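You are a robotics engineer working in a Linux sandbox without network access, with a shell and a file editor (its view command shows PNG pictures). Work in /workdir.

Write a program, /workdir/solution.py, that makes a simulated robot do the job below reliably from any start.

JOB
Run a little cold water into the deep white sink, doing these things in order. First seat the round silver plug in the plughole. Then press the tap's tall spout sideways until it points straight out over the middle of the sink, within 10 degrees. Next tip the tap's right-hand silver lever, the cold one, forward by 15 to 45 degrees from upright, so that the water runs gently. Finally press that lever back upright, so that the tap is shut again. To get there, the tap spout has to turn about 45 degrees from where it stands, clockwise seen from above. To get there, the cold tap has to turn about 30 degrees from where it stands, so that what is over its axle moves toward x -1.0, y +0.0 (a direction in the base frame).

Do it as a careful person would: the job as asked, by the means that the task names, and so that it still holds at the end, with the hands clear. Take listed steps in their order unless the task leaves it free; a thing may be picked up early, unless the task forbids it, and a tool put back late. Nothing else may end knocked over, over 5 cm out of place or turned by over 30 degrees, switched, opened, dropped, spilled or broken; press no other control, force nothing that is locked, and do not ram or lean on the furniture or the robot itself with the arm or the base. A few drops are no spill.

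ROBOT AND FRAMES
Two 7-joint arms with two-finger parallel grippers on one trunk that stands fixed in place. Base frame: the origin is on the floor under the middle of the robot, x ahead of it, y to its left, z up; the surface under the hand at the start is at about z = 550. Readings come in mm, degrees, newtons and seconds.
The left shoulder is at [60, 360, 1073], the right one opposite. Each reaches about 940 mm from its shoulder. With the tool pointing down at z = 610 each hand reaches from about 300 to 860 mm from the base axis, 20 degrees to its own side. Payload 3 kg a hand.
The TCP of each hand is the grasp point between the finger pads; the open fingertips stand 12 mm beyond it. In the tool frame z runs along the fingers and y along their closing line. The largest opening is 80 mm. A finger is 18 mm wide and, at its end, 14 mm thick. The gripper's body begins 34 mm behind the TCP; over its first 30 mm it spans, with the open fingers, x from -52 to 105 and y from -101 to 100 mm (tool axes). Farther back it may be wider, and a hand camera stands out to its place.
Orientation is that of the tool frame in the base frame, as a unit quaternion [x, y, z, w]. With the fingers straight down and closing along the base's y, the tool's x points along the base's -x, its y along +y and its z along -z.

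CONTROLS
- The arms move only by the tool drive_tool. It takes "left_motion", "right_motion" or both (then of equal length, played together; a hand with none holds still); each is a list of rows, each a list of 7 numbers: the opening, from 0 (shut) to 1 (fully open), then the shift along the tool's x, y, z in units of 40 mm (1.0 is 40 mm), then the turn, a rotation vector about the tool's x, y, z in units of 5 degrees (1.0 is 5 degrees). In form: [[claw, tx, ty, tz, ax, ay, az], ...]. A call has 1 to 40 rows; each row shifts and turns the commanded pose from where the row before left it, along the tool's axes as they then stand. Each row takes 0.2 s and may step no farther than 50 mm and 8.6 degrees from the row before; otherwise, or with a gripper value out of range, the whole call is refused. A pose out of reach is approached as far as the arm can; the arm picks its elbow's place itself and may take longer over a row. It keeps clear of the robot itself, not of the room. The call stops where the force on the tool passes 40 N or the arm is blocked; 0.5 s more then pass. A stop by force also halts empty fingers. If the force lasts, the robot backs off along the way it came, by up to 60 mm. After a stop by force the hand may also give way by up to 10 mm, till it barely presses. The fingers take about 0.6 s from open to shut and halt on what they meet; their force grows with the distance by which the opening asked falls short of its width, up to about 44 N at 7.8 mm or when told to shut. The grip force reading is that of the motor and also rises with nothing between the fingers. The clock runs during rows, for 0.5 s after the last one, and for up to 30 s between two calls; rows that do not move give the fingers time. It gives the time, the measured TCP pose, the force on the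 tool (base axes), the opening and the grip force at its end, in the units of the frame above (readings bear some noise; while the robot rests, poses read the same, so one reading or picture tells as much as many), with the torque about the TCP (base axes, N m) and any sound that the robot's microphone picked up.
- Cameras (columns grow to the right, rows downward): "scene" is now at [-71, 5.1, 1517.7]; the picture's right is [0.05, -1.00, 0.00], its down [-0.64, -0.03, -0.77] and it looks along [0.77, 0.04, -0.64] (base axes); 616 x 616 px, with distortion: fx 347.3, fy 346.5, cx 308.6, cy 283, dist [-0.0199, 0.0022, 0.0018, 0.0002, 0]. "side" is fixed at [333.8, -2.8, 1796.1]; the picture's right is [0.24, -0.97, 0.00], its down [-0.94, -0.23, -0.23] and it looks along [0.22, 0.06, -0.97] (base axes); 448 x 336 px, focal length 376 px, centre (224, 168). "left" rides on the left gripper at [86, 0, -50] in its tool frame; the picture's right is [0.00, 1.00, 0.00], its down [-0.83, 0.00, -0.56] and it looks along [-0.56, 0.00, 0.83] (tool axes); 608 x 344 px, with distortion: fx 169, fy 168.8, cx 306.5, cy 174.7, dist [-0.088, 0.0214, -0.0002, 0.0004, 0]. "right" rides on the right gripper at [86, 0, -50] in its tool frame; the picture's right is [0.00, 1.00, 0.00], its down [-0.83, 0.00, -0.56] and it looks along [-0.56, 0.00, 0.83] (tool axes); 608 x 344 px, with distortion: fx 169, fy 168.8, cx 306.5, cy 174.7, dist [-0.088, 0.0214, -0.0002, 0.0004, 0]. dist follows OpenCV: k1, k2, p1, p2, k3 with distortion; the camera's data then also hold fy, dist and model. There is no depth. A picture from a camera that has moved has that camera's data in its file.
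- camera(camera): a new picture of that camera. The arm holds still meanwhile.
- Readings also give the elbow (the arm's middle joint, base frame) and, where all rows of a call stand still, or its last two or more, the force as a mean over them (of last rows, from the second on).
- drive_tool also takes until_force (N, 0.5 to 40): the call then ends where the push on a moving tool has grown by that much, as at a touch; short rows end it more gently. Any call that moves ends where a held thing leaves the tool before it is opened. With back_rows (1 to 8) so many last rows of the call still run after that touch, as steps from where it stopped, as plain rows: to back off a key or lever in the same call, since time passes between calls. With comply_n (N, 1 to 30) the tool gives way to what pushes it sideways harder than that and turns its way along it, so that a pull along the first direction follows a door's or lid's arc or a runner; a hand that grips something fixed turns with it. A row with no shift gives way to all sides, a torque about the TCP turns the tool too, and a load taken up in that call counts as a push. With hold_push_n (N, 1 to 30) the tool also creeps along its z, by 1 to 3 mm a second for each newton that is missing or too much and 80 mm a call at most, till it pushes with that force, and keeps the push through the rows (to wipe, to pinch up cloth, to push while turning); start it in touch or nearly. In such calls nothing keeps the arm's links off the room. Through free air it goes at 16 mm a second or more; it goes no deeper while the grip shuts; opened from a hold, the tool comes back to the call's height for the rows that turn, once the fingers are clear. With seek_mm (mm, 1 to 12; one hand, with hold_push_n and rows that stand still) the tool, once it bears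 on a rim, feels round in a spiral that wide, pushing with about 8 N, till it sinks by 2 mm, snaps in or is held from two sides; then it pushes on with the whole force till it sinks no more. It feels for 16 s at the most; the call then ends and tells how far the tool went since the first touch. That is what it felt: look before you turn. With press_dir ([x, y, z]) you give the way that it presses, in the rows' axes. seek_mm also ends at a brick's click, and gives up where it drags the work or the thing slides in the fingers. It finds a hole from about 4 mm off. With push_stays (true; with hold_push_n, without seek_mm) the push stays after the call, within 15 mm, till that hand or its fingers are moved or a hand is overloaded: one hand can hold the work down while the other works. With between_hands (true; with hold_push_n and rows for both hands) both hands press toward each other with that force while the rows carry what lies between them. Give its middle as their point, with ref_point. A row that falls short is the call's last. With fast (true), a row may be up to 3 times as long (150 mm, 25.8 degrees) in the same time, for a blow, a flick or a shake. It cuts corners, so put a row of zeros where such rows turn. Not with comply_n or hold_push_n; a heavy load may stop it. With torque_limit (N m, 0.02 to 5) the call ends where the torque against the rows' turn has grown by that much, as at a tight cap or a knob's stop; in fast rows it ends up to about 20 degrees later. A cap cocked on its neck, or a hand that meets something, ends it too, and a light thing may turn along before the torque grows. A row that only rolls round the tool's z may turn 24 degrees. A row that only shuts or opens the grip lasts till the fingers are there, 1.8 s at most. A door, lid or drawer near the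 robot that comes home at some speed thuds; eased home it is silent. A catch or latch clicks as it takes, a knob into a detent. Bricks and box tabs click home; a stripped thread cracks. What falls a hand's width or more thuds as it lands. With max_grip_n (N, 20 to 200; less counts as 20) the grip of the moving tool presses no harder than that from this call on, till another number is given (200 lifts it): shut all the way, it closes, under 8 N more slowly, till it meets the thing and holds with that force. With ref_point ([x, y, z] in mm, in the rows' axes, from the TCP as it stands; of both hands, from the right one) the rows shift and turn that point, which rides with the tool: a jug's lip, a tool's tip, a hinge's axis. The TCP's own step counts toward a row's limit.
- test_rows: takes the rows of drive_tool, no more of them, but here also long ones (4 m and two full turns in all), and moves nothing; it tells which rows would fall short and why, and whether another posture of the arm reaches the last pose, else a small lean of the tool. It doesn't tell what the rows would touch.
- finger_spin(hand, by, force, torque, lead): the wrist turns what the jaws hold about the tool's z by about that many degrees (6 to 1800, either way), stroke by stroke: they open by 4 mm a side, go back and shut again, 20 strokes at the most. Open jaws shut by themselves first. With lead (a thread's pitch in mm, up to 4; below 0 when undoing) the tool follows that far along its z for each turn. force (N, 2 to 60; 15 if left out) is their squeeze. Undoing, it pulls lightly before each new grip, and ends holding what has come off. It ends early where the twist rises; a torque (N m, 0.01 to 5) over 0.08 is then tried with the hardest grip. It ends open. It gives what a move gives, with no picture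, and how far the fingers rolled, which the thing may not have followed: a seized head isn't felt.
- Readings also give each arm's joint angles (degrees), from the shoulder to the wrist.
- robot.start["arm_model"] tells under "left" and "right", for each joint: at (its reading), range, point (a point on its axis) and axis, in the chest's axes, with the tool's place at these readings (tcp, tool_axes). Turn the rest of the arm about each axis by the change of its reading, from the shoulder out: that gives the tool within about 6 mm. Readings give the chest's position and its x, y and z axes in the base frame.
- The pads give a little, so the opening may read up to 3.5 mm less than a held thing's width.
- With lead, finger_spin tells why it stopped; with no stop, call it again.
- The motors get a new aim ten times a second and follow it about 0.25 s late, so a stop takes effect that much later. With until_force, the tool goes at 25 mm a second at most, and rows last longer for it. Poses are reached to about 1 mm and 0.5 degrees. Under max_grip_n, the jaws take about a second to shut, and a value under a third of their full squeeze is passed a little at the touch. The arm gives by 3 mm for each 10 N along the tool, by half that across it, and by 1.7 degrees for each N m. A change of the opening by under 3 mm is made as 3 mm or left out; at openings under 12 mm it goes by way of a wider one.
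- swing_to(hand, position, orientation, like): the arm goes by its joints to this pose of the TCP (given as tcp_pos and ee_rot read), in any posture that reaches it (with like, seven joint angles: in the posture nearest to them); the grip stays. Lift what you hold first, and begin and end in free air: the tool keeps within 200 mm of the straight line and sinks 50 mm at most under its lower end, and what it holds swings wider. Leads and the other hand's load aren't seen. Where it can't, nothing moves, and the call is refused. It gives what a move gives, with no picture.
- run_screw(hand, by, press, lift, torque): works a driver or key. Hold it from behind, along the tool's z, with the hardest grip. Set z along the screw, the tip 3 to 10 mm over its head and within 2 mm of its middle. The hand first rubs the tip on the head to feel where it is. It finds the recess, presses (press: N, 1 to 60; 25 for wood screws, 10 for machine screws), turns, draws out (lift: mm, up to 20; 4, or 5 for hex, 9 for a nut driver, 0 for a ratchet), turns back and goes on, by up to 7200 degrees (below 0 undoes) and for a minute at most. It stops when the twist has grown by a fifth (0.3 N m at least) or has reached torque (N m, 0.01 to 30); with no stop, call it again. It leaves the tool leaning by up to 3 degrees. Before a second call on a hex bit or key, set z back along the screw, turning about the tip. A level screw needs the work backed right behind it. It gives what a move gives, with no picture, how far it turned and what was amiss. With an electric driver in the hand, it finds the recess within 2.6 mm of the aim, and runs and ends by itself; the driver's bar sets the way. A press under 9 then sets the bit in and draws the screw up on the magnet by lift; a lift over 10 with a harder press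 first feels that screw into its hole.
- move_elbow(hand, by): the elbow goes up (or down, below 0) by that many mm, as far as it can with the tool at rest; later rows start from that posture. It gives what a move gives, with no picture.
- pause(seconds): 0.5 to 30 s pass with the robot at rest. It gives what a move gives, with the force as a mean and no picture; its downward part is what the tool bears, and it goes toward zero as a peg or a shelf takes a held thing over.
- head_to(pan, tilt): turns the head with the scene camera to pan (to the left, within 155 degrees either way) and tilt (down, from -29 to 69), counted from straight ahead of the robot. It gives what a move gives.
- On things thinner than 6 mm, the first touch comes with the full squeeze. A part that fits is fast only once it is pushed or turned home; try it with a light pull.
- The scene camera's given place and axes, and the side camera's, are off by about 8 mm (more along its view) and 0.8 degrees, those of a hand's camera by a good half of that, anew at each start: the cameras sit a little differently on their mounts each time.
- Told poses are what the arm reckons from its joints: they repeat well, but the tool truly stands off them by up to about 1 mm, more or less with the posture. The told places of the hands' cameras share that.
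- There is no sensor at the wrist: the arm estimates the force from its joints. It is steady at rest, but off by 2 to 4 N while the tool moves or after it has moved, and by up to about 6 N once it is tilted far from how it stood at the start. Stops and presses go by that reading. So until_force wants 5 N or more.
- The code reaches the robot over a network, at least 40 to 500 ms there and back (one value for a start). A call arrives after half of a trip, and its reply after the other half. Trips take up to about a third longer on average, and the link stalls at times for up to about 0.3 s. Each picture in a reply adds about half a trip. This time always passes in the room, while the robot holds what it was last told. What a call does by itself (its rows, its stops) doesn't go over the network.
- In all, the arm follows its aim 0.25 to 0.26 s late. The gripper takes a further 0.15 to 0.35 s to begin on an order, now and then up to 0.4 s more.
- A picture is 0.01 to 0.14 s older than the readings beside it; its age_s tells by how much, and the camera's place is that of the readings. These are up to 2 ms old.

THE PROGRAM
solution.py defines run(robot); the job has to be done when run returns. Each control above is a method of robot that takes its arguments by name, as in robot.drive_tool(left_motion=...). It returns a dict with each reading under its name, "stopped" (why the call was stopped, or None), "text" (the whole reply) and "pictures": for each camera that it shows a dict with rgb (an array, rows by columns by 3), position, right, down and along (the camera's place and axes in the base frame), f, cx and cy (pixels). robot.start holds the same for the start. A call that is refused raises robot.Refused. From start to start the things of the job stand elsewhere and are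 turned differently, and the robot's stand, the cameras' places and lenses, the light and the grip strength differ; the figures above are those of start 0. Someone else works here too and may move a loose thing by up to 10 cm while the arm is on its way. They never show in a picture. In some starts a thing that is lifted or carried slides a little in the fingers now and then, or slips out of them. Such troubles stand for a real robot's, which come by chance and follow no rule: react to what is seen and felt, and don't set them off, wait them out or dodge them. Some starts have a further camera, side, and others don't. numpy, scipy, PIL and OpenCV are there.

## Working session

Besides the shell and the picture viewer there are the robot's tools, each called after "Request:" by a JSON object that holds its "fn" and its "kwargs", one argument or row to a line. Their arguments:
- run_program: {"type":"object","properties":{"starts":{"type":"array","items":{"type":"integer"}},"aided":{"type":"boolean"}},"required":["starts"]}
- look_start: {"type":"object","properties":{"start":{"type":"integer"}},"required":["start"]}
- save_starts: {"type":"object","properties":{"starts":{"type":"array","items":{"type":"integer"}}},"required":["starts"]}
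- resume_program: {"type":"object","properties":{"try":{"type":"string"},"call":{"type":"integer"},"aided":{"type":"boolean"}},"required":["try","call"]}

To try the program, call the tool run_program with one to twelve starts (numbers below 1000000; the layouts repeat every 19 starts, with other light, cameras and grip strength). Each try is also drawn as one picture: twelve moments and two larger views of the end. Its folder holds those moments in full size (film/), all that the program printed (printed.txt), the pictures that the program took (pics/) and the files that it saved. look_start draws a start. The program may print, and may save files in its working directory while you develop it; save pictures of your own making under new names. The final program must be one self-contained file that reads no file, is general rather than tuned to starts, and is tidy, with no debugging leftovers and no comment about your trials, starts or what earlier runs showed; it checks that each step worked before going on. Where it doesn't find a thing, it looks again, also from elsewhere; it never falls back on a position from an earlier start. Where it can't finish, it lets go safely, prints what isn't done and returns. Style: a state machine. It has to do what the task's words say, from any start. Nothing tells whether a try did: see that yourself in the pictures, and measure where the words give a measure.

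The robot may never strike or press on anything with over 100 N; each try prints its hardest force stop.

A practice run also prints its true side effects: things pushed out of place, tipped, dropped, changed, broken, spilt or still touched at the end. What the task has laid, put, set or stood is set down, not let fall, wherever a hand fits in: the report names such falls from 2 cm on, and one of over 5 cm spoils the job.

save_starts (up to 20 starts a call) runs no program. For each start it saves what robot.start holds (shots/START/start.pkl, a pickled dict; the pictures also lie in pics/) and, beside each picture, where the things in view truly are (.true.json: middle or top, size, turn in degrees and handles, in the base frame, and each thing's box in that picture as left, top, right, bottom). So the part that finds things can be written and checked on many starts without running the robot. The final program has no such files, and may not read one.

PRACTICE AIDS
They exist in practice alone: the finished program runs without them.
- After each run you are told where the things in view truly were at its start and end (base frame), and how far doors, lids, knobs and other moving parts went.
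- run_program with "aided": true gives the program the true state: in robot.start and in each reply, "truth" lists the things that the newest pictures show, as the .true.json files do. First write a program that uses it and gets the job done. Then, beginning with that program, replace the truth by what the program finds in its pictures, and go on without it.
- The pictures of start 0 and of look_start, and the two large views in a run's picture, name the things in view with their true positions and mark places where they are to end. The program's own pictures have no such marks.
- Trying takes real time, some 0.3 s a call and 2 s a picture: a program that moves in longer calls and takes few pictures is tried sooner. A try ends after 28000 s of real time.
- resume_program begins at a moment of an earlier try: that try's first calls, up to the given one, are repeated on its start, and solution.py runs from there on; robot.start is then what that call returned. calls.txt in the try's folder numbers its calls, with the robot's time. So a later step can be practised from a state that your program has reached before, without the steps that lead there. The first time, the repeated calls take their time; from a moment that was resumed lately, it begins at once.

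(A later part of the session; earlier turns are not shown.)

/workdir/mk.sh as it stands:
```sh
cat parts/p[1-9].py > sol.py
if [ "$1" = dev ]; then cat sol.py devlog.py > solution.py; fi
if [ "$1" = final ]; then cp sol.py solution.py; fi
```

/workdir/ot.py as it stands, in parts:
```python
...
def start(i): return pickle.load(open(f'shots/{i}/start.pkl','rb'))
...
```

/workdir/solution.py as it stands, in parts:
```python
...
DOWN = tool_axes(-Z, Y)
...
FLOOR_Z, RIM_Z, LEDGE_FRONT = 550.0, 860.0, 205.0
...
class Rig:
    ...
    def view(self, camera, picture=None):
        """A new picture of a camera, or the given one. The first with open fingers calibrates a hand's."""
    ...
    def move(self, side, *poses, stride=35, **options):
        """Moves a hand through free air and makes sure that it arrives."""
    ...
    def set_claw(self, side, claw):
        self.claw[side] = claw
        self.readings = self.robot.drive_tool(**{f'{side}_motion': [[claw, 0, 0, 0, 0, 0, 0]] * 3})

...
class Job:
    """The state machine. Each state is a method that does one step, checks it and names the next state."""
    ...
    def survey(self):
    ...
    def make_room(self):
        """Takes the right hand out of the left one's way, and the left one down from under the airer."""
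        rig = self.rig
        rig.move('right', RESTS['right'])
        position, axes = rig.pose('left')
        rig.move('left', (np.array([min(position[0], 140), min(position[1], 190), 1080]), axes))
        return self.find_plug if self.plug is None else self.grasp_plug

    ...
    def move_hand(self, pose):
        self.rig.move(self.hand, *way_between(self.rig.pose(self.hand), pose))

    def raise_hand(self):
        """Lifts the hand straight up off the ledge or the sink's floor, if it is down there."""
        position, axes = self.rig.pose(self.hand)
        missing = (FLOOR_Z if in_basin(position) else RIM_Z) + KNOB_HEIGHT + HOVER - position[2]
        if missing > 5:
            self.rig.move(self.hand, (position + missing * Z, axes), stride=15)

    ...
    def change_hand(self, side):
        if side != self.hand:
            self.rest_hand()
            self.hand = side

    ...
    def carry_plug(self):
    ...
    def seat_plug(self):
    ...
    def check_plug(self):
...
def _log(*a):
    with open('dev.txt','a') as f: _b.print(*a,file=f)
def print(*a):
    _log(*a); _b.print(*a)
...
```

Request:
{"fn": "run_program", "kwargs": {
  "starts": [15,16,17,18,19,20,21,22,23,24,25,26],
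  "aided": true
}}

```text
start 15: the program ran to its end; ended at 100 s after 41 calls; force stops 0; side effects: none; picture: runs/012_start15/film.png
truly, at the start (base frame, mm): plug middle [734.0, 270.0, 873.0], turned -90.0 degrees; deep sink plug hole top [465.0, 50.0, 550.0], turned -90.0 degrees; tap spout middle [682.0, -5.0, 1130.0], turned to 45.0 degrees (shut 0.0, open 60.0); cold tap middle [737.0, -14.0, 931.0], turned to -0.0 degrees (shut 0.0, open 85.0); mangle pressure screw middle [770.0, -480.0, 1201.0], turned to 0.0 degrees (shut 0.0, open 270.0); carousel peg middle [780.0, -398.0, 1545.0], turned to -0.0 degrees (shut 0.0, open 17.0); carousel peg middle [765.0, -460.0, 1545.0], turned to -0.0 degrees (shut 0.0, open 17.0); mangle roller yoke middle [770.0, -480.0, 1092.0], slid to 0.0 (shut 0.0, open 4.0); mangle top roller middle [770.0, -480.0, 1052.0], turned to 0.0 degrees (shut 0.0, open 360.0)
truly, at the end (base frame, mm): plug middle [466.0, 49.0, 564.0], turned -90.0 degrees; deep sink plug hole top [465.0, 50.0, 550.0], turned -90.0 degrees; tap spout middle [659.0, 49.0, 1130.0], turned to 0.8 degrees (shut 0.0, open 60.0); cold tap middle [737.0, -14.0, 931.0], turned to -0.0 degrees (shut 0.0, open 85.0); heated airer switch middle [577.0, 380.0, 1416.0], turned to -10.0 degrees (shut -10.0, open 10.0); mangle pressure screw middle [770.0, -480.0, 1201.0], turned to 0.0 degrees (shut 0.0, open 270.0); hot tap middle [737.0, 113.0, 931.0], turned to 0.0 degrees (shut 0.0, open 85.0); mangle roller yoke middle [770.0, -480.0, 1092.0], slid to 0.0 (shut 0.0, open 4.0); mangle top roller middle [770.0, -480.0, 1052.0], turned to 0.0 degrees (shut 0.0, open 360.0)
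truly, parts that move: tap spout turns from 0 (shut) to 60 (open) degrees: 45 at the start, 0.8 to 45 on the way, 0.8 at the end; cold tap turns from 0 (shut) to 85 (open) degrees: -0 at the start, -0 to 31.5 on the way, -0 at the end; mangle pressure screw turns from 0 (shut) to 270 (open) degrees: 0 at the start, 0 to 0 on the way, 0 at the end; carousel peg turns from 0 (shut) to 17 (open) degrees: -0 at the start, -0 to -0 on the way, -0 at the end; carousel peg turns from 0 (shut) to 17 (open) degrees: -0 at the start, -0 to -0 on the way, -0 at the end; mangle roller yoke slides from 0 (shut) to 4 (open) mm: 0 at the start, 0 to 0 on the way, 0 at the end; mangle top roller turns from 0 (shut) to 360 (open) degrees: 0 at the start, 0 to 0 on the way, 0 at the end; hot tap turns from 0 (shut) to 85 (open) degrees: 0 at the start, 0 to 0 on the way, 0 at the end
The plug is seated, 2.5 mm from the middle.
The spout points out over the sink, 0 degrees off.
The cold lever leans forward by 31 degrees.
The cold lever is upright again.
The job is done.

start 16: the program ran to its end; ended at 95 s after 42 calls; force stops 0; side effects: none; picture: runs/012_start16/film.png
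truly, at the start (base frame, mm): plug middle [734.0, 220.0, 873.0], turned -90.0 degrees; deep sink plug hole top [465.0, 0.0, 550.0], turned -90.0 degrees; tap spout middle [682.0, -55.0, 1130.0], turned to 45.0 degrees (shut 0.0, open 60.0); cold tap middle [737.0, -64.0, 931.0], turned to -0.0 degrees (shut 0.0, open 85.0); heated airer switch middle [577.0, 330.0, 1416.0], turned to -10.0 degrees (shut -10.0, open 10.0); mangle pressure screw middle [770.0, -530.0, 1201.0], turned to 0.0 degrees (shut 0.0, open 270.0); mangle roller yoke middle [770.0, -530.0, 1092.0], slid to 0.0 (shut 0.0, open 4.0); mangle top roller middle [770.0, -530.0, 1052.0], turned to 0.0 degrees (shut 0.0, open 360.0); mangle crank middle [770.0, -543.0, 995.0], turned to -0.0 degrees (shut 0.0, open 360.0)
truly, at the end (base frame, mm): plug middle [465.0, -2.0, 564.0], turned -90.0 degrees; deep sink plug hole top [465.0, 0.0, 550.0], turned -90.0 degrees; tap spout middle [659.0, -1.0, 1130.0], turned to 0.6 degrees (shut 0.0, open 60.0); cold tap middle [737.0, -64.0, 931.0], turned to -0.0 degrees (shut 0.0, open 85.0); heated airer switch middle [577.0, 330.0, 1416.0], turned to -10.0 degrees (shut -10.0, open 10.0); mangle pressure screw middle [770.0, -530.0, 1201.0], turned to 0.0 degrees (shut 0.0, open 270.0); hot tap middle [737.0, 63.0, 931.0], turned to 0.0 degrees (shut 0.0, open 85.0); mangle roller yoke middle [770.0, -530.0, 1092.0], slid to 0.0 (shut 0.0, open 4.0); mangle top roller middle [770.0, -530.0, 1052.0], turned to 0.0 degrees (shut 0.0, open 360.0)
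truly, parts that move: tap spout turns from 0 (shut) to 60 (open) degrees: 45 at the start, 0.6 to 45 on the way, 0.6 at the end; cold tap turns from 0 (shut) to 85 (open) degrees: -0 at the start, -0 to 31.8 on the way, -0 at the end; heated airer switch turns from -10 (shut) to 10 (open) degrees: -10 at the start, -10 to -10 on the way, -10 at the end; mangle pressure screw turns from 0 (shut) to 270 (open) degrees: 0 at the start, 0 to 0 on the way, 0 at the end; mangle roller yoke slides from 0 (shut) to 4 (open) mm: 0 at the start, 0 to 0 on the way, 0 at the end; mangle top roller turns from 0 (shut) to 360 (open) degrees: 0 at the start, 0 to 0 on the way, 0 at the end; mangle crank turns from 0 (shut) to 360 (open) degrees: -0 at the start, -0 to -0 on the way, -0 at the end; hot tap turns from 0 (shut) to 85 (open) degrees: 0 at the start, 0 to 0 on the way, 0 at the end
The plug is seated, 2.4 mm from the middle.
The spout points out over the sink, 0 degrees off.
The cold lever leans forward by 31 degrees.
The cold lever is upright again.
The job is done.

start 17: the program ran to its end; ended at 87 s after 42 calls; force stops 0; side effects: none; picture: runs/012_start17/film.png
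truly, at the start (base frame, mm): plug middle [784.0, 270.0, 873.0], turned -90.0 degrees; deep sink plug hole top [515.0, 50.0, 550.0], turned -90.0 degrees; tap spout middle [732.0, -5.0, 1130.0], turned to 45.0 degrees (shut 0.0, open 60.0); cold tap middle [787.0, -14.0, 931.0], turned to -0.0 degrees (shut 0.0, open 85.0); hot tap middle [787.0, 113.0, 931.0], turned to 0.0 degrees (shut 0.0, open 85.0)
truly, at the end (base frame, mm): plug middle [513.0, 48.0, 564.0], turned -90.0 degrees; deep sink plug hole top [515.0, 50.0, 550.0], turned -90.0 degrees; tap spout middle [709.0, 49.0, 1130.0], turned to 0.8 degrees (shut 0.0, open 60.0); cold tap middle [787.0, -14.0, 931.0], turned to -0.0 degrees (shut 0.0, open 85.0); heated airer switch middle [627.0, 380.0, 1416.0], turned to -10.0 degrees (shut -10.0, open 10.0); mangle pressure screw middle [820.0, -480.0, 1201.0], turned to 0.0 degrees (shut 0.0, open 270.0); hot tap middle [787.0, 113.0, 931.0], turned to 0.0 degrees (shut 0.0, open 85.0); mangle roller yoke middle [820.0, -480.0, 1092.0], slid to 0.0 (shut 0.0, open 4.0); mangle top roller middle [820.0, -480.0, 1052.0], turned to 0.0 degrees (shut 0.0, open 360.0)
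truly, parts that move: tap spout turns from 0 (shut) to 60 (open) degrees: 45 at the start, 0.8 to 45 on the way, 0.8 at the end; cold tap turns from 0 (shut) to 85 (open) degrees: -0 at the start, -0 to 30.8 on the way, -0 at the end; hot tap turns from 0 (shut) to 85 (open) degrees: 0 at the start, 0 to 0 on the way, 0 at the end; mangle pressure screw turns from 0 (shut) to 270 (open) degrees: 0 at the start, 0 to 0 on the way, 0 at the end; mangle roller yoke slides from 0 (shut) to 4 (open) mm: 0 at the start, 0 to 0 on the way, 0 at the end; mangle top roller turns from 0 (shut) to 360 (open) degrees: 0 at the start, 0 to 0 on the way, 0 at the end; heated airer switch turns from -10 (shut) to 10 (open) degrees: -10 at the start, -10 to -10 on the way, -10 at the end; mangle crank turns from 0 (shut) to 360 (open) degrees: -0 at the start, -0 to -0 on the way, -0 at the end
The plug is seated, 2.7 mm from the middle.
The spout points out over the sink, 1 degrees off.
The cold lever leans forward by 30 degrees.
The cold lever is upright again.
The job is done.

start 18: the program ran to its end; ended at 89 s after 41 calls; force stops 0; side effects: none; picture: runs/012_start18/film.png
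truly, at the start (base frame, mm): plug middle [784.0, 270.0, 873.0], turned -90.0 degrees; deep sink plug hole top [515.0, 50.0, 550.0], turned -90.0 degrees; tap spout middle [732.0, -5.0, 1130.0], turned to 45.0 degrees (shut 0.0, open 60.0); cold tap middle [787.0, -14.0, 931.0], turned to -0.0 degrees (shut 0.0, open 85.0); mangle pressure screw middle [820.0, -480.0, 1201.0], turned to 0.0 degrees (shut 0.0, open 270.0); mangle roller yoke middle [820.0, -480.0, 1092.0], slid to 0.0 (shut 0.0, open 4.0); carousel peg middle [815.0, -460.0, 1545.0], turned to -0.0 degrees (shut 0.0, open 17.0); mangle top roller middle [820.0, -480.0, 1052.0], turned to 0.0 degrees (shut 0.0, open 360.0)
truly, at the end (base frame, mm): plug middle [515.0, 49.0, 564.0], turned -90.0 degrees; deep sink plug hole top [515.0, 50.0, 550.0], turned -90.0 degrees; tap spout middle [709.0, 48.0, 1130.0], turned to 1.0 degrees (shut 0.0, open 60.0); cold tap middle [787.0, -14.0, 931.0], turned to -0.0 degrees (shut 0.0, open 85.0); heated airer switch middle [627.0, 380.0, 1416.0], turned to -10.0 degrees (shut -10.0, open 10.0); mangle pressure screw middle [820.0, -480.0, 1201.0], turned to 0.0 degrees (shut 0.0, open 270.0); hot tap middle [787.0, 113.0, 931.0], turned to 0.0 degrees (shut 0.0, open 85.0); mangle roller yoke middle [820.0, -480.0, 1092.0], slid to 0.0 (shut 0.0, open 4.0); mangle top roller middle [820.0, -480.0, 1052.0], turned to 0.0 degrees (shut 0.0, open 360.0)
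truly, parts that move: tap spout turns from 0 (shut) to 60 (open) degrees: 45 at the start, 1 to 45 on the way, 1 at the end; cold tap turns from 0 (shut) to 85 (open) degrees: -0 at the start, -0 to 31.4 on the way, -0 at the end; mangle pressure screw turns from 0 (shut) to 270 (open) degrees: 0 at the start, 0 to 0 on the way, 0 at the end; mangle roller yoke slides from 0 (shut) to 4 (open) mm: 0 at the start, 0 to 0 on the way, 0 at the end; carousel peg turns from 0 (shut) to 17 (open) degrees: -0 at the start, -0 to -0 on the way, -0 at the end; mangle top roller turns from 0 (shut) to 360 (open) degrees: 0 at the start, 0 to 0 on the way, 0 at the end; hot tap turns from 0 (shut) to 85 (open) degrees: 0 at the start, 0 to 0 on the way, 0 at the end; carousel peg turns from 0 (shut) to 17 (open) degrees: -0 at the start, -0 to -0 on the way, -0 at the end
The plug is seated, 1.4 mm from the middle.
The spout points out over the sink, 1 degrees off.
The cold lever leans forward by 31 degrees.
The cold lever is upright again.
The job is done.

start 19: the program ran to its end; ended at 96 s after 41 calls; force stops 0; side effects: none; picture: runs/012_start19/film.png
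truly, at the start (base frame, mm): plug middle [734.0, 220.0, 873.0], turned -90.0 degrees; deep sink plug hole top [465.0, 0.0, 550.0], turned -90.0 degrees; tap spout middle [682.0, -55.0, 1130.0], turned to 45.0 degrees (shut 0.0, open 60.0); cold tap middle [737.0, -64.0, 931.0], turned to -0.0 degrees (shut 0.0, open 85.0); heated airer switch middle [577.0, 330.0, 1416.0], turned to -10.0 degrees (shut -10.0, open 10.0); mangle pressure screw middle [770.0, -530.0, 1201.0], turned to 0.0 degrees (shut 0.0, open 270.0); mangle roller yoke middle [770.0, -530.0, 1092.0], slid to 0.0 (shut 0.0, open 4.0); mangle top roller middle [770.0, -530.0, 1052.0], turned to 0.0 degrees (shut 0.0, open 360.0)
truly, at the end (base frame, mm): plug middle [467.0, -1.0, 564.0], turned -88.0 degrees; deep sink plug hole top [465.0, 0.0, 550.0], turned -90.0 degrees; tap spout middle [659.0, -2.0, 1130.0], turned to 1.2 degrees (shut 0.0, open 60.0); cold tap middle [737.0, -64.0, 931.0], turned to -0.0 degrees (shut 0.0, open 85.0); heated airer switch middle [577.0, 330.0, 1416.0], turned to -10.0 degrees (shut -10.0, open 10.0); mangle pressure screw middle [770.0, -530.0, 1201.0], turned to 0.0 degrees (shut 0.0, open 270.0); hot tap middle [737.0, 63.0, 931.0], turned to 0.0 degrees (shut 0.0, open 85.0); mangle roller yoke middle [770.0, -530.0, 1092.0], slid to 0.0 (shut 0.0, open 4.0); mangle top roller middle [770.0, -530.0, 1052.0], turned to 0.0 degrees (shut 0.0, open 360.0)
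truly, parts that move: tap spout turns from 0 (shut) to 60 (open) degrees: 45 at the start, 1.2 to 45 on the way, 1.2 at the end; cold tap turns from 0 (shut) to 85 (open) degrees: -0 at the start, -0 to 31.6 on the way, -0 at the end; heated airer switch turns from -10 (shut) to 10 (open) degrees: -10 at the start, -10 to -10 on the way, -10 at the end; mangle pressure screw turns from 0 (shut) to 270 (open) degrees: 0 at the start, 0 to 0 on the way, 0 at the end; mangle roller yoke slides from 0 (shut) to 4 (open) mm: 0 at the start, 0 to 0 on the way, 0 at the end; mangle top roller turns from 0 (shut) to 360 (open) degrees: 0 at the start, 0 to 0 on the way, 0 at the end; hot tap turns from 0 (shut) to 85 (open) degrees: 0 at the start, 0 to 0 on the way, 0 at the end; carousel peg turns from 0 (shut) to 17 (open) degrees: -0 at the start, -0 to -0 on the way, -0 at the end
The plug is seated, 2.8 mm from the middle.
The spout points out over the sink, 1 degrees off.
The cold lever leans forward by 30 degrees.
The cold lever is upright again.
The job is done.

start 20: the program ran to its end; ended at 104 s after 50 calls; force stops 0; side effects: none; picture: runs/012_start20/film.png
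truly, at the start (base frame, mm): plug middle [834.0, 120.0, 873.0], turned -90.0 degrees; deep sink plug hole top [565.0, -100.0, 550.0], turned -90.0 degrees; tap spout middle [782.0, -155.0, 1130.0], turned to 45.0 degrees (shut 0.0, open 60.0); cold tap middle [837.0, -164.0, 931.0], turned to -0.0 degrees (shut 0.0, open 85.0); mangle pressure screw middle [870.0, -630.0, 1201.0], turned to 0.0 degrees (shut 0.0, open 270.0)
truly, at the end (base frame, mm): plug middle [565.0, -101.0, 564.0], turned -90.0 degrees; deep sink plug hole top [565.0, -100.0, 550.0], turned -90.0 degrees; tap spout middle [759.0, -102.0, 1130.0], turned to 1.5 degrees (shut 0.0, open 60.0); cold tap middle [837.0, -164.0, 931.0], turned to -0.0 degrees (shut 0.0, open 85.0); heated airer switch middle [677.0, 230.0, 1416.0], turned to -10.0 degrees (shut -10.0, open 10.0); mangle pressure screw middle [870.0, -630.0, 1201.0], turned to 0.0 degrees (shut 0.0, open 270.0); hot tap middle [837.0, -37.0, 931.0], turned to 0.0 degrees (shut 0.0, open 85.0); mangle roller yoke middle [870.0, -630.0, 1092.0], slid to 0.0 (shut 0.0, open 4.0); mangle top roller middle [870.0, -630.0, 1052.0], turned to 0.0 degrees (shut 0.0, open 360.0)
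truly, parts that move: tap spout turns from 0 (shut) to 60 (open) degrees: 45 at the start, 1.5 to 45 on the way, 1.5 at the end; cold tap turns from 0 (shut) to 85 (open) degrees: -0 at the start, -0 to 30.9 on the way, -0 at the end; mangle pressure screw turns from 0 (shut) to 270 (open) degrees: 0 at the start, 0 to 0 on the way, 0 at the end; mangle roller yoke slides from 0 (shut) to 4 (open) mm: 0 at the start, 0 to 0 on the way, 0 at the end; hot tap turns from 0 (shut) to 85 (open) degrees: 0 at the start, 0 to 0 on the way, 0 at the end; mangle top roller turns from 0 (shut) to 360 (open) degrees: 0 at the start, 0 to 0 on the way, 0 at the end; mangle crank turns from 0 (shut) to 360 (open) degrees: -0 at the start, -0 to -0 on the way, -0 at the end; heated airer switch turns from -10 (shut) to 10 (open) degrees: -10 at the start, -10 to -10 on the way, -10 at the end
grasp_plug: the fingers missed the knob
The plug is seated, 0.8 mm from the middle.
The spout points out over the sink, 2 degrees off.
The cold lever leans forward by 31 degrees.
The cold lever is upright again.
The job is done.

start 21: the program ran to its end; ended at 85 s after 41 calls; force stops 0; side effects: none; picture: runs/012_start21/film.png
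truly, at the start (base frame, mm): plug middle [734.0, 120.0, 873.0], turned -90.0 degrees; deep sink plug hole top [465.0, -100.0, 550.0], turned -90.0 degrees; tap spout middle [682.0, -155.0, 1130.0], turned to 45.0 degrees (shut 0.0, open 60.0); cold tap middle [737.0, -164.0, 931.0], turned to -0.0 degrees (shut 0.0, open 85.0); hot tap middle [737.0, -37.0, 931.0], turned to 0.0 degrees (shut 0.0, open 85.0)
truly, at the end (base frame, mm): plug middle [463.0, -102.0, 564.0], turned -93.0 degrees; deep sink plug hole top [465.0, -100.0, 550.0], turned -90.0 degrees; tap spout middle [659.0, -102.0, 1130.0], turned to 1.6 degrees (shut 0.0, open 60.0); cold tap middle [737.0, -164.0, 931.0], turned to -0.0 degrees (shut 0.0, open 85.0); heated airer switch middle [577.0, 230.0, 1416.0], turned to -10.0 degrees (shut -10.0, open 10.0); mangle pressure screw middle [770.0, -630.0, 1201.0], turned to 0.0 degrees (shut 0.0, open 270.0); hot tap middle [737.0, -37.0, 931.0], turned to 0.0 degrees (shut 0.0, open 85.0); mangle roller yoke middle [770.0, -630.0, 1092.0], slid to 0.0 (shut 0.0, open 4.0); mangle top roller middle [770.0, -630.0, 1052.0], turned to 0.0 degrees (shut 0.0, open 360.0)
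truly, parts that move: tap spout turns from 0 (shut) to 60 (open) degrees: 45 at the start, 1.6 to 45 on the way, 1.6 at the end; cold tap turns from 0 (shut) to 85 (open) degrees: -0 at the start, -0 to 30.4 on the way, -0 at the end; hot tap turns from 0 (shut) to 85 (open) degrees: 0 at the start, 0 to 0 on the way, 0 at the end; mangle pressure screw turns from 0 (shut) to 270 (open) degrees: 0 at the start, 0 to 0 on the way, 0 at the end; mangle roller yoke slides from 0 (shut) to 4 (open) mm: 0 at the start, 0 to 0 on the way, 0 at the end; mangle top roller turns from 0 (shut) to 360 (open) degrees: 0 at the start, 0 to 0 on the way, 0 at the end; heated airer switch turns from -10 (shut) to 10 (open) degrees: -10 at the start, -10 to -10 on the way, -10 at the end; mangle crank turns from 0 (shut) to 360 (open) degrees: -0 at the start, -0 to -0 on the way, -0 at the end
The plug is seated, 1.1 mm from the middle.
The spout points out over the sink, 1 degrees off.
The cold lever leans forward by 30 degrees.
The cold lever is upright again.
The job is done.

start 22: the program ran to its end; ended at 95 s after 41 calls; force stops 0; side effects: none; picture: runs/012_start22/film.png
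truly, at the start (base frame, mm): plug middle [734.0, 120.0, 873.0], turned -90.0 degrees; deep sink plug hole top [465.0, -100.0, 550.0], turned -90.0 degrees; tap spout middle [682.0, -155.0, 1130.0], turned to 45.0 degrees (shut 0.0, open 60.0); cold tap middle [737.0, -164.0, 931.0], turned to -0.0 degrees (shut 0.0, open 85.0); hot tap middle [737.0, -37.0, 931.0], turned to 0.0 degrees (shut 0.0, open 85.0); mangle pressure screw middle [770.0, -630.0, 1201.0], turned to 0.0 degrees (shut 0.0, open 270.0)
truly, at the end (base frame, mm): plug middle [464.0, -102.0, 564.0], turned -90.0 degrees; deep sink plug hole top [465.0, -100.0, 550.0], turned -90.0 degrees; tap spout middle [659.0, -101.0, 1130.0], turned to 0.3 degrees (shut 0.0, open 60.0); cold tap middle [737.0, -164.0, 931.0], turned to -0.0 degrees (shut 0.0, open 85.0); heated airer switch middle [577.0, 230.0, 1416.0], turned to -10.0 degrees (shut -10.0, open 10.0); hot tap middle [737.0, -37.0, 931.0], turned to 0.0 degrees (shut 0.0, open 85.0); mangle roller yoke middle [770.0, -630.0, 1092.0], slid to 0.0 (shut 0.0, open 4.0); mangle top roller middle [770.0, -630.0, 1052.0], turned to 0.0 degrees (shut 0.0, open 360.0)
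truly, parts that move: tap spout turns from 0 (shut) to 60 (open) degrees: 45 at the start, 0.3 to 45 on the way, 0.3 at the end; cold tap turns from 0 (shut) to 85 (open) degrees: -0 at the start, -0 to 32.3 on the way, -0 at the end; hot tap turns from 0 (shut) to 85 (open) degrees: 0 at the start, 0 to 0 on the way, 0 at the end; mangle pressure screw turns from 0 (shut) to 270 (open) degrees: 0 at the start, 0 to 0 on the way, 0 at the end; mangle roller yoke slides from 0 (shut) to 4 (open) mm: 0 at the start, 0 to 0 on the way, 0 at the end; mangle top roller turns from 0 (shut) to 360 (open) degrees: 0 at the start, 0 to 0 on the way, 0 at the end; heated airer switch turns from -10 (shut) to 10 (open) degrees: -10 at the start, -10 to -10 on the way, -10 at the end; mangle crank turns from 0 (shut) to 360 (open) degrees: -0 at the start, -0 to -0 on the way, -0 at the end
The plug is seated, 2.2 mm from the middle.
The spout points out over the sink, 0 degrees off.
The cold lever leans forward by 32 degrees.
The cold lever is upright again.
The job is done.

start 23: the program ran to its end; ended at 127 s after 55 calls; force stops 0; side effects: none; picture: runs/012_start23/film.png
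truly, at the start (base frame, mm): plug middle [734.0, 120.0, 873.0], turned -90.0 degrees; deep sink plug hole top [465.0, -100.0, 550.0], turned -90.0 degrees; tap spout middle [682.0, -155.0, 1130.0], turned to 45.0 degrees (shut 0.0, open 60.0); cold tap middle [737.0, -164.0, 931.0], turned to -0.0 degrees (shut 0.0, open 85.0); mangle pressure screw middle [770.0, -630.0, 1201.0], turned to 0.0 degrees (shut 0.0, open 270.0); hot tap middle [737.0, -36.0, 931.0], turned to 0.0 degrees (shut 0.0, open 85.0); mangle roller yoke middle [770.0, -630.0, 1092.0], slid to 0.0 (shut 0.0, open 4.0); mangle top roller middle [770.0, -630.0, 1052.0], turned to 0.0 degrees (shut 0.0, open 360.0)
truly, at the end (base frame, mm): plug middle [466.0, -101.0, 564.0], turned 22.0 degrees; deep sink plug hole top [465.0, -100.0, 550.0], turned -90.0 degrees; tap spout middle [659.0, -100.0, 1130.0], turned to 0.2 degrees (shut 0.0, open 60.0); cold tap middle [737.0, -164.0, 931.0], turned to -0.0 degrees (shut 0.0, open 85.0); heated airer switch middle [577.0, 230.0, 1416.0], turned to -10.0 degrees (shut -10.0, open 10.0); hot tap middle [737.0, -36.0, 931.0], turned to 0.0 degrees (shut 0.0, open 85.0); mangle roller yoke middle [770.0, -630.0, 1092.0], slid to 0.0 (shut 0.0, open 4.0); mangle top roller middle [770.0, -630.0, 1052.0], turned to 0.0 degrees (shut 0.0, open 360.0)
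truly, parts that move: tap spout turns from 0 (shut) to 60 (open) degrees: 45 at the start, 0.2 to 45 on the way, 0.2 at the end; cold tap turns from 0 (shut) to 85 (open) degrees: -0 at the start, -0 to 32.4 on the way, -0 at the end; mangle pressure screw turns from 0 (shut) to 270 (open) degrees: 0 at the start, 0 to 0 on the way, 0 at the end; hot tap turns from 0 (shut) to 85 (open) degrees: 0 at the start, 0 to 0 on the way, 0 at the end; mangle roller yoke slides from 0 (shut) to 4 (open) mm: 0 at the start, 0 to 0 on the way, 0 at the end; mangle top roller turns from 0 (shut) to 360 (open) degrees: 0 at the start, 0 to 0 on the way, 0 at the end; carousel peg turns from 0 (shut) to 17 (open) degrees: -0 at the start, -0 to -0 on the way, -0 at the end; carousel peg turns from 0 (shut) to 17 (open) degrees: -0 at the start, -0 to -0 on the way, -0 at the end
carry_plug: the left hand was stopped on its way
The plug has left the fingers.
The plug is seated, 4.0 mm from the middle.
The spout points out over the sink, 0 degrees off.
The cold lever leans forward by 32 degrees.
The cold lever is upright again.
The job is done.

start 24: the program ran to its end; ended at 91 s after 41 calls; force stops 0; side effects: none; picture: runs/012_start24/film.png
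truly, at the start (base frame, mm): plug middle [784.0, 220.0, 873.0], turned -90.0 degrees; deep sink plug hole top [515.0, 0.0, 550.0], turned -90.0 degrees; tap spout middle [732.0, -55.0, 1130.0], turned to 45.0 degrees (shut 0.0, open 60.0); cold tap middle [787.0, -64.0, 931.0], turned to -0.0 degrees (shut 0.0, open 85.0); mangle pressure screw middle [820.0, -530.0, 1201.0], turned to 0.0 degrees (shut 0.0, open 270.0); carousel peg middle [830.0, -448.0, 1545.0], turned to -0.0 degrees (shut 0.0, open 17.0); mangle roller yoke middle [820.0, -530.0, 1092.0], slid to 0.0 (shut 0.0, open 4.0)
truly, at the end (base frame, mm): plug middle [513.0, -1.0, 564.0], turned -90.0 degrees; deep sink plug hole top [515.0, 0.0, 550.0], turned -90.0 degrees; tap spout middle [709.0, 0.0, 1130.0], turned to -0.4 degrees (shut 0.0, open 60.0); cold tap middle [787.0, -64.0, 931.0], turned to -0.0 degrees (shut 0.0, open 85.0); heated airer switch middle [627.0, 330.0, 1416.0], turned to -10.0 degrees (shut -10.0, open 10.0); hot tap middle [787.0, 63.0, 931.0], turned to 0.0 degrees (shut 0.0, open 85.0); mangle pressure screw middle [820.0, -530.0, 1201.0], turned to 0.0 degrees (shut 0.0, open 270.0); mangle roller yoke middle [820.0, -530.0, 1092.0], slid to 0.0 (shut 0.0, open 4.0); mangle top roller middle [820.0, -530.0, 1052.0], turned to 0.0 degrees (shut 0.0, open 360.0)
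truly, parts that move: tap spout turns from 0 (shut) to 60 (open) degrees: 45 at the start, -0.4 to 45 on the way, -0.4 at the end; cold tap turns from 0 (shut) to 85 (open) degrees: -0 at the start, -0 to 32.7 on the way, -0 at the end; mangle pressure screw turns from 0 (shut) to 270 (open) degrees: 0 at the start, 0 to 0 on the way, 0 at the end; carousel peg turns from 0 (shut) to 17 (open) degrees: -0 at the start, -0 to -0 on the way, -0 at the end; mangle roller yoke slides from 0 (shut) to 4 (open) mm: 0 at the start, 0 to 0 on the way, 0 at the end; hot tap turns from 0 (shut) to 85 (open) degrees: 0 at the start, 0 to 0 on the way, 0 at the end; carousel peg turns from 0 (shut) to 17 (open) degrees: -0 at the start, -0 to -0 on the way, -0 at the end; mangle top roller turns from 0 (shut) to 360 (open) degrees: 0 at the start, 0 to 0 on the way, 0 at the end
The plug is seated, 0.6 mm from the middle.
The spout points out over the sink, -0 degrees off.
The cold lever leans forward by 32 degrees.
The cold lever is upright again.
The job is done.

start 25: the program ran to its end; ended at 91 s after 42 calls; force stops 0; side effects: none; picture: runs/012_start25/film.png
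truly, at the start (base frame, mm): plug middle [734.0, 220.0, 873.0], turned -90.0 degrees; deep sink plug hole top [465.0, 0.0, 550.0], turned -90.0 degrees; tap spout middle [682.0, -55.0, 1130.0], turned to 45.0 degrees (shut 0.0, open 60.0); cold tap middle [737.0, -64.0, 931.0], turned to -0.0 degrees (shut 0.0, open 85.0); mangle pressure screw middle [770.0, -530.0, 1201.0], turned to 0.0 degrees (shut 0.0, open 270.0); mangle roller yoke middle [770.0, -530.0, 1092.0], slid to 0.0 (shut 0.0, open 4.0); mangle top roller middle [770.0, -530.0, 1052.0], turned to 0.0 degrees (shut 0.0, open 360.0); carousel peg middle [780.0, -447.0, 1545.0], turned to -0.0 degrees (shut 0.0, open 17.0); mangle crank middle [770.0, -543.0, 995.0], turned to -0.0 degrees (shut 0.0, open 360.0); carousel peg middle [820.0, -397.0, 1545.0], turned to -0.0 degrees (shut 0.0, open 17.0); carousel peg middle [766.0, -510.0, 1545.0], turned to -0.0 degrees (shut 0.0, open 17.0); carousel peg middle [878.0, -369.0, 1545.0], turned to -0.0 degrees (shut 0.0, open 17.0); carousel peg middle [780.0, -573.0, 1545.0], turned to -0.0 degrees (shut 0.0, open 17.0); mangle drip tray middle [770.0, -530.0, 925.0], turned -90.0 degrees; hot tap middle [737.0, 64.0, 931.0], turned to 0.0 degrees (shut 0.0, open 85.0); carousel peg middle [942.0, -369.0, 1545.0], turned to -0.0 degrees (shut 0.0, open 17.0)
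truly, at the end (base frame, mm): plug middle [463.0, -2.0, 564.0], turned -90.0 degrees; deep sink plug hole top [465.0, 0.0, 550.0], turned -90.0 degrees; tap spout middle [659.0, -2.0, 1130.0], turned to 1.5 degrees (shut 0.0, open 60.0); cold tap middle [737.0, -64.0, 931.0], turned to -0.0 degrees (shut 0.0, open 85.0); heated airer switch middle [577.0, 330.0, 1416.0], turned to -10.0 degrees (shut -10.0, open 10.0); mangle pressure screw middle [770.0, -530.0, 1201.0], turned to 0.0 degrees (shut 0.0, open 270.0); hot tap middle [737.0, 64.0, 931.0], turned to 0.0 degrees (shut 0.0, open 85.0); mangle roller yoke middle [770.0, -530.0, 1092.0], slid to 0.0 (shut 0.0, open 4.0); mangle top roller middle [770.0, -530.0, 1052.0], turned to 0.0 degrees (shut 0.0, open 360.0)
truly, parts that move: tap spout turns from 0 (shut) to 60 (open) degrees: 45 at the start, 1.5 to 45 on the way, 1.5 at the end; cold tap turns from 0 (shut) to 85 (open) degrees: -0 at the start, -0 to 29.9 on the way, -0 at the end; mangle pressure screw turns from 0 (shut) to 270 (open) degrees: 0 at the start, 0 to 0 on the way, 0 at the end; mangle roller yoke slides from 0 (shut) to 4 (open) mm: 0 at the start, 0 to 0 on the way, 0 at the end; mangle top roller turns from 0 (shut) to 360 (open) degrees: 0 at the start, 0 to 0 on the way, 0 at the end; carousel peg turns from 0 (shut) to 17 (open) degrees: -0 at the start, -0 to -0 on the way, -0 at the end; mangle crank turns from 0 (shut) to 360 (open) degrees: -0 at the start, -0 to -0 on the way, -0 at the end; carousel peg turns from 0 (shut) to 17 (open) degrees: -0 at the start, -0 to -0 on the way, -0 at the end
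The plug is seated, 2.5 mm from the middle.
The spout points out over the sink, 2 degrees off.
The cold lever leans forward by 29 degrees.
The cold lever is upright again.
The job is done.

start 26: the program ran to its end; ended at 102 s after 49 calls; force stops 0; side effects: none; picture: runs/012_start26/film.png
truly, at the start (base frame, mm): plug middle [784.0, 270.0, 873.0], turned -90.0 degrees; deep sink plug hole top [515.0, 50.0, 550.0], turned -90.0 degrees; tap spout middle [732.0, -5.0, 1130.0], turned to 45.0 degrees (shut 0.0, open 60.0); cold tap middle [787.0, -14.0, 931.0], turned to -0.0 degrees (shut 0.0, open 85.0); mangle pressure screw middle [820.0, -480.0, 1201.0], turned to 0.0 degrees (shut 0.0, open 270.0); mangle roller yoke middle [820.0, -480.0, 1092.0], slid to 0.0 (shut 0.0, open 4.0); carousel peg middle [815.0, -460.0, 1545.0], turned to -0.0 degrees (shut 0.0, open 17.0); mangle top roller middle [820.0, -480.0, 1052.0], turned to 0.0 degrees (shut 0.0, open 360.0); carousel peg middle [830.0, -523.0, 1545.0], turned to -0.0 degrees (shut 0.0, open 17.0); mangle crank middle [820.0, -493.0, 995.0], turned to -0.0 degrees (shut 0.0, open 360.0)
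truly, at the end (base frame, mm): plug middle [516.0, 47.0, 564.0], turned -86.0 degrees; deep sink plug hole top [515.0, 50.0, 550.0], turned -90.0 degrees; tap spout middle [709.0, 48.0, 1130.0], turned to 0.9 degrees (shut 0.0, open 60.0); cold tap middle [787.0, -14.0, 931.0], turned to -0.0 degrees (shut 0.0, open 85.0); heated airer switch middle [627.0, 380.0, 1416.0], turned to -10.0 degrees (shut -10.0, open 10.0); mangle pressure screw middle [820.0, -480.0, 1201.0], turned to 0.0 degrees (shut 0.0, open 270.0); hot tap middle [787.0, 113.0, 931.0], turned to 0.0 degrees (shut 0.0, open 85.0); mangle roller yoke middle [820.0, -480.0, 1092.0], slid to 0.0 (shut 0.0, open 4.0); mangle top roller middle [820.0, -480.0, 1052.0], turned to 0.0 degrees (shut 0.0, open 360.0)
truly, parts that move: tap spout turns from 0 (shut) to 60 (open) degrees: 45 at the start, 0.9 to 45 on the way, 0.9 at the end; cold tap turns from 0 (shut) to 85 (open) degrees: -0 at the start, -0 to 30.8 on the way, -0 at the end; mangle pressure screw turns from 0 (shut) to 270 (open) degrees: 0 at the start, 0 to 0 on the way, 0 at the end; mangle roller yoke slides from 0 (shut) to 4 (open) mm: 0 at the start, 0 to 0 on the way, 0 at the end; carousel peg turns from 0 (shut) to 17 (open) degrees: -0 at the start, -0 to -0 on the way, -0 at the end; mangle top roller turns from 0 (shut) to 360 (open) degrees: 0 at the start, 0 to 0 on the way, 0 at the end; carousel peg turns from 0 (shut) to 17 (open) degrees: -0 at the start, -0 to -0 on the way, -0 at the end; mangle crank turns from 0 (shut) to 360 (open) degrees: -0 at the start, -0 to -0 on the way, -0 at the end
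carry_plug: the left hand was stopped on its way
The plug has left the fingers.
The plug is seated, 3.3 mm from the middle.
The spout points out over the sink, 1 degrees off.
The cold lever leans forward by 31 degrees.
The cold lever is upright again.
The job is done.
```

```bash
cd /workdir; for s in 20 23 26; do echo == $s; sed -n '7,/is seated/p' runs/012_start$s/dev.txt | sed -e "s/('tap spout.*//" -e 's/ q \[[^]]*\]//' | cut -c1-230; done
```

```text
== 20
    fit_plug ([276.4, 225.6, 860.0], 0.44)
    fit_plug ([10.2, 5.2, 550.0], 0.49)
   r to [-50.0, -330.0, 1250.0] at [-50.0, -329.5, 1249.8] gap 60.8 t 2.2 F [0.5, 1.0, 0.9] op 80.2   
   l to [-83.1, 190.0, 1080.0] at [-83.1, 190.8, 1079.9] gap 51.6 t 4.2 F [-0.2, 0.5, 1.0] op 80.2   
   l to [10.2, 5.2, 628.0] at [10.5, 4.7, 628.7] gap 36.2 t 8.1 F [1.1, 0.4, 0.8] op 47.9   
    TRUTH 6 [('plug', [274.8, 226.5, 873.0], 0), ('deep sink plug hole', [7.7, 4.1, 550.0], ''), 
    fit_plug ([8.6, 4.6, 550.0], 0.48)
   l to [8.6, 4.6, 573.0] at [8.1, 4.7, 572.9] gap 27.2 t 11.2 F [0.7, 0.4, 1.1] op 47.9 {'until_force': 12}  
grasp_plug: the fingers missed the knob
   l to [8.5, 4.5, 628.0] at [8.0, 4.4, 627.8] gap inf t 16.3 F [0.8, -0.4, -0.7] op 47.9   
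   l to [140.0, 170.0, 1020.0] at [139.6, 169.4, 1020.8] gap 43.4 t 20.1 F [0.5, -0.7, 0.0] op 47.9   
    TRUTH 7 [('plug', [274.8, 226.5, 873.0], 0), ('deep sink plug hole', [7.7, 4.1, 550.0], ''), 
    fit_plug ([277.0, 226.1, 860.0], 0.45)
    fit_plug ([20.3, 15.4, 550.0], 0.42)
   l to [277.0, 226.1, 938.0] at [276.5, 226.9, 939.1] gap 24.5 t 22.3 F [1.0, 0.4, -1.4] op 47.9   
    TRUTH 8 [('plug', [274.8, 226.5, 873.0], 0), ('deep sink plug hole', [7.7, 4.1, 550.0], ''), 
    fit_plug ([274.9, 226.0, 860.0], 0.42)
   l to [274.9, 226.0, 883.0] at [275.1, 226.0, 882.3] gap inf t 25.4 F [0.6, 0.3, 1.2] op 47.9 {'until_force': 12}  
   l to [275.2, 226.1, 938.0] at [274.9, 226.0, 937.4] gap inf t 28.6 F [0.7, -0.9, -0.4] op 20.1   
   l to [0.0, 0.0, 675.0] at [-0.6, 0.1, 675.6] gap 45.4 t 32.8 F [0.6, 0.2, 0.5] op 20.1   
    TRUTH 9 [('plug', [-1.3, 0.1, 666.0], 0), ('deep sink plug hole', [7.7, 4.1, 550.0], ''), 
    fit_drain ([7.4, 3.9], 0.92)
    fit_plug ([-0.8, 0.1, 652.1], 0.49)
   l to [7.6, 3.8, 588.5] at [7.7, 3.6, 588.5] gap 31.6 t 34.8 F [0.3, 0.0, 0.7] op 20.1   
   l to [7.6, 3.8, 562.5] at [8.1, 2.9, 573.3] gap 27.0 t 38.1 F [1.1, -0.7, 1.7] op 20.1 {'until_force': 7} STOP stopped in row 14 (left hand): the force on the tool changed by as much as was asked; the  
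   l to [8.1, 2.9, 572.3] at [8.0, 3.0, 572.2] gap inf t 41.9 F [4.2, -2.0, 1.6] op 20.1   
   l to [7.5, 3.1, 628.0] at [7.7, 4.1, 627.4] gap inf t 44.9 F [1.4, -1.4, -0.2] op 47.9   
    TRUTH 10 [('plug', [7.7, 3.1, 564.0], 0), ('deep sink plug hole', [7.7, 4.1, 550.0], ''), 
    fit_plug ([7.7, 3.1, 551.0], 0.5)
The plug is seated, 0.8 mm from the middle.
== 23
    fit_plug ([269.9, 220.5, 860.0], 0.51)
    fit_plug ([155.3, -233.4, 550.0], 0.26)
   r to [-50.0, -330.0, 1250.0] at [-50.5, -330.4, 1249.9] gap 53.3 t 2.4 F [0.6, 3.1, 0.1] op 79.9   
   l to [102.8, 183.6, 1080.0] at [102.8, 183.3, 1080.5] gap 42.8 t 4.3 F [-0.5, -2.3, -0.3] op 79.9   
   l to [269.9, 220.5, 938.0] at [270.0, 220.2, 938.8] gap 34.8 t 6.6 F [0.2, -1.6, 0.3] op 48.1   
    TRUTH 6 [('plug', [268.7, 222.5, 873.0], 0), ('deep sink plug hole', [0.7, 1.3, 550.0], ''), 
    fit_plug ([268.4, 221.8, 860.0], 0.52)
   l to [268.4, 221.8, 883.0] at [268.3, 221.7, 882.2] gap inf t 10.2 F [0.2, -0.9, -2.0] op 48.1 {'until_force': 12}  
   l to [268.2, 221.8, 938.0] at [268.9, 221.8, 937.7] gap inf t 13.7 F [-0.2, -2.9, -0.3] op 20.0   
   l to [0.0, 0.0, 675.0] at [145.9, 140.7, 937.6] gap 26.8 t 15.4 F [-0.2, -0.1, 0.2] op 0.0  STOP stopped in row 5 (left hand): the held thing left the tool; the commanded pose is now the  ['heard:thud']
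carry_plug: the left hand was stopped on its way
The plug has left the fingers.
   l to [140.0, 170.0, 1020.0] at [139.8, 169.8, 1019.5] gap 71.8 t 18.7 F [-1.2, -2.1, -1.1] op 48.1   
    TRUTH 7 [('plug', [-130.9, 127.7, 563.0], 0), ('deep sink plug hole', [0.7, 1.3, 550.0], ''), 
    fit_plug ([282.2, -233.6, 860.0], 0.23)
    fit_plug ([-53.4, -60.4, 550.0], 0.18)
   l to [-80.0, 0.0, 930.0] at [-79.7, 0.6, 929.2] gap 55.3 t 21.8 F [0.4, -1.1, -1.8] op 48.1   
    TRUTH 8 [('plug', [-130.9, 127.7, 563.0], 0), ('deep sink plug hole', [0.7, 1.3, 550.0], ''), 
    fit_plug ([320.1, 268.1, 860.0], 0.29)
    fit_plug ([-130.2, 125.2, 550.0], 0.47)
   l to [-79.7, 0.6, 938.0] at [-79.5, 1.0, 937.5] gap 55.6 t 25.6 F [-0.3, -2.9, -1.8] op 48.1   
   l to [-60.0, 300.0, 1100.0] at [-61.4, 300.3, 1100.1] gap 34.2 t 28.4 F [-0.4, -1.3, -3.2] op 48.1   
   r to [-130.2, 125.2, 628.0] at [-130.7, 125.0, 627.8] gap 17.6 t 35.6 F [0.2, 4.4, 2.1] op 48.1   
    TRUTH 9 [('plug', [-130.9, 127.7, 563.0], 0), ('deep sink plug hole', [0.7, 1.3, 550.0], ''), 
    fit_plug ([-132.7, 127.1, 550.0], 0.48)
   r to [-132.7, 127.1, 573.0] at [-133.4, 128.1, 573.2] gap 10.3 t 38.9 F [0.0, 3.2, 4.7] op 48.1 {'until_force': 12}  
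   r to [-133.3, 128.2, 628.0] at [-133.0, 127.3, 628.0] gap inf t 42.3 F [-1.7, 4.4, 0.5] op 19.6   
   r to [0.0, 0.0, 675.0] at [0.1, 0.7, 674.4] gap 40.4 t 44.6 F [-0.3, 0.9, 2.2] op 19.6   
    TRUTH 10 [('plug', [0.7, -0.7, 664.0], 1), ('deep sink plug hole', [0.7, 1.3, 550.0], ''), 
    fit_drain ([-0.1, -0.9], 0.9)
    fit_plug ([-0.4, -1.8, 649.5], 0.37)
   r to [0.3, 1.6, 589.9] at [-0.8, 1.9, 589.8] gap 43.0 t 47.1 F [-0.7, 2.3, 3.1] op 19.6   
   r to [0.3, 1.6, 563.9] at [-0.0, 1.2, 574.1] gap 38.9 t 50.7 F [0.0, 3.4, 0.9] op 19.6 {'until_force': 7} STOP stopped in row 14 (right hand): the force on the tool changed by as much as was asked; the 
   r to [-0.0, 1.2, 573.1] at [0.6, 1.5, 572.8] gap 40.4 t 54.8 F [3.1, 3.4, -0.3] op 20.0   
   r to [0.6, 1.5, 628.0] at [0.3, 1.2, 629.2] gap 42.9 t 58.5 F [-1.6, 4.6, 3.1] op 47.7   
    TRUTH 11 [('plug', [1.7, 0.3, 564.0], 0), ('deep sink plug hole', [0.7, 1.3, 550.0], ''), 
    fit_plug ([2.2, -4.2, 551.0], 0.43)
The plug is seated, 4.0 mm from the middle.
== 26
    fit_plug ([266.7, 216.2, 860.0], 0.52)
    fit_plug ([-60.9, -70.7, 550.0], 0.25)
   r to [-50.0, -330.0, 1250.0] at [-49.6, -329.4, 1249.6] gap 60.4 t 2.5 F [-0.2, 0.0, 0.4] op 79.9   
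   l to [5.1, 190.0, 1080.0] at [4.3, 189.6, 1080.1] gap 48.1 t 4.6 F [-0.7, 1.5, -0.7] op 79.9   
   l to [266.7, 216.2, 938.0] at [267.8, 216.2, 938.5] gap 30.8 t 7.1 F [-2.0, 0.0, -0.5] op 48.1   
    TRUTH 6 [('plug', [265.9, 223.6, 873.0], 0), ('deep sink plug hole', [-1.9, 2.2, 550.0], ''), 
    fit_plug ([264.8, 222.8, 860.0], 0.53)
   l to [264.8, 222.8, 883.0] at [264.7, 222.2, 882.9] gap inf t 10.4 F [0.0, 1.3, -0.2] op 48.1 {'until_force': 12}  
   l to [264.6, 222.3, 938.0] at [264.3, 222.1, 936.4] gap inf t 13.6 F [-0.3, 0.6, -0.9] op 0.0  STOP stopped in row 4 (left hand): the held thing left the tool; the commanded pose is now the  
carry_plug: the left hand was stopped on its way
The plug has left the fingers.
   l to [140.0, 170.0, 1020.0] at [139.8, 170.1, 1019.1] gap 42.3 t 17.2 F [0.6, -1.2, -0.3] op 47.7   
    TRUTH 7 [('plug', [265.9, 222.6, 873.0], 0), ('deep sink plug hole', [-1.9, 2.2, 550.0], ''), 
    fit_plug ([266.5, 220.9, 860.0], 0.53)
    fit_plug ([83.5, 8.1, 550.0], 0.18)
   l to [266.5, 220.9, 938.0] at [265.9, 220.9, 939.6] gap 35.0 t 19.4 F [-0.5, -0.7, 1.8] op 47.7   
    TRUTH 8 [('plug', [265.9, 222.6, 873.0], 0), ('deep sink plug hole', [-1.9, 2.2, 550.0], ''), 
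    fit_plug ([264.4, 221.8, 860.0], 0.55)
   l to [264.4, 221.8, 883.0] at [265.0, 221.4, 882.6] gap inf t 22.7 F [-0.7, -2.1, -0.8] op 47.7 {'until_force': 12}  
   l to [265.0, 221.4, 938.0] at [264.6, 221.4, 937.7] gap inf t 25.8 F [-0.9, 0.3, -0.6] op 20.0   
   l to [0.0, 0.0, 675.0] at [0.2, 0.4, 674.2] gap 27.7 t 29.9 F [0.9, -0.5, -1.8] op 20.0   
    TRUTH 9 [('plug', [1.1, 0.2, 665.0], 0), ('deep sink plug hole', [-1.9, 2.2, 550.0], ''), 
    fit_drain ([-2.6, 0.6], 0.91)
    fit_plug ([0.8, 0.7, 650.6], 0.45)
   l to [-3.2, 0.3, 588.6] at [-2.5, 0.2, 588.3] gap 44.0 t 32.0 F [-1.0, -1.0, -0.5] op 20.0   
   l to [-3.2, 0.3, 562.6] at [-2.0, -0.3, 574.3] gap 39.7 t 35.4 F [0.1, -0.2, 0.4] op 20.0 {'until_force': 7} STOP stopped in row 13 (left hand): the force on the tool changed by as much as was asked; the  
   l to [-2.0, -0.3, 573.3] at [-1.9, -0.4, 572.8] gap 41.4 t 39.2 F [4.2, -3.4, -2.8] op 20.0   
   l to [-1.9, -0.4, 628.0] at [-3.1, 0.9, 628.8] gap 44.3 t 42.8 F [0.4, 1.3, -1.5] op 47.7   
    TRUTH 10 [('plug', [-0.9, -0.8, 564.0], 0), ('deep sink plug hole', [-1.9, 2.2, 550.0], ''), 
    fit_plug ([-1.2, -2.4, 551.0], 0.53)
The plug is seated, 3.3 mm from the middle.
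```

```bash
cd /workdir; cat > h_drop2.py <<'EOF'
def run(robot):
    j=Job(robot); rig=j.rig; rng=np.random.default_rng(int(robot.start['pictures']['scene']['rgb'].astype(int).sum()))
    j.survey(); j.make_room()
    def truth():
        for c in('left','right','scene'):
            t=[t for t in robot.camera(camera=c)['truth'] if t['name']=='plug']
            if t: return t[0]
    def fetch(st):
        for k in range(10):
            try: st=st()
            except Trouble as e:
                _log(st.__name__,e)
                if 'no hand' in str(e) or 'not in sight' in str(e): return False
                st=j.after_trouble[st]
            if st==j.carry_plug: return True
    st=j.grasp_plug
    for k in range(7):
        try:
            if not fetch(st): break
            if j.hand=='right' or abs(j.seat_axes[2,2]+1)>1e-3 or j.seat_axes[1,1]<.9:
                st=j.carry_plug()
                if st!=j.seat_plug: continue
                j.seat_plug(); j.check_plug(); j.change_hand('left')
                if not fetch(j.grasp_plug): break
            j.raise_hand(); lift=[55,15][k%2 if rng.random()<2 else 0] if 0 else [55,15][int(rng.integers(2))]
            x=rng.uniform(178,208); y=185
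            j.move_hand((np.array([x,y,938.]),j.seat_axes)); rig.move('left',(np.array([x,y,883.+lift]),j.seat_axes))
            rig.set_claw('left',.6); rig.readings=robot.pause(seconds=3)
            j.move_hand((np.array([-60,0,930.]),DOWN)); t=truth(); p=(np.array(t['centre'])-rig.origin)@rig.axes
            print('drop',lift,round(x),p.round(),'tilt',t['tilt'])
            if t['tilt']>15:
                rig.view('left'); q=np.clip(p[:2],[-90,-120],[80,110])
                j.move_hand((np.append(q,FLOOR_Z+110),DOWN)); rig.view('left'); return
            st=j.find_plug
        except Trouble as e:
            print(e); return
EOF
sh mk.sh dev; cat h_drop2.py >> solution.py
```

```text
(no output)
```

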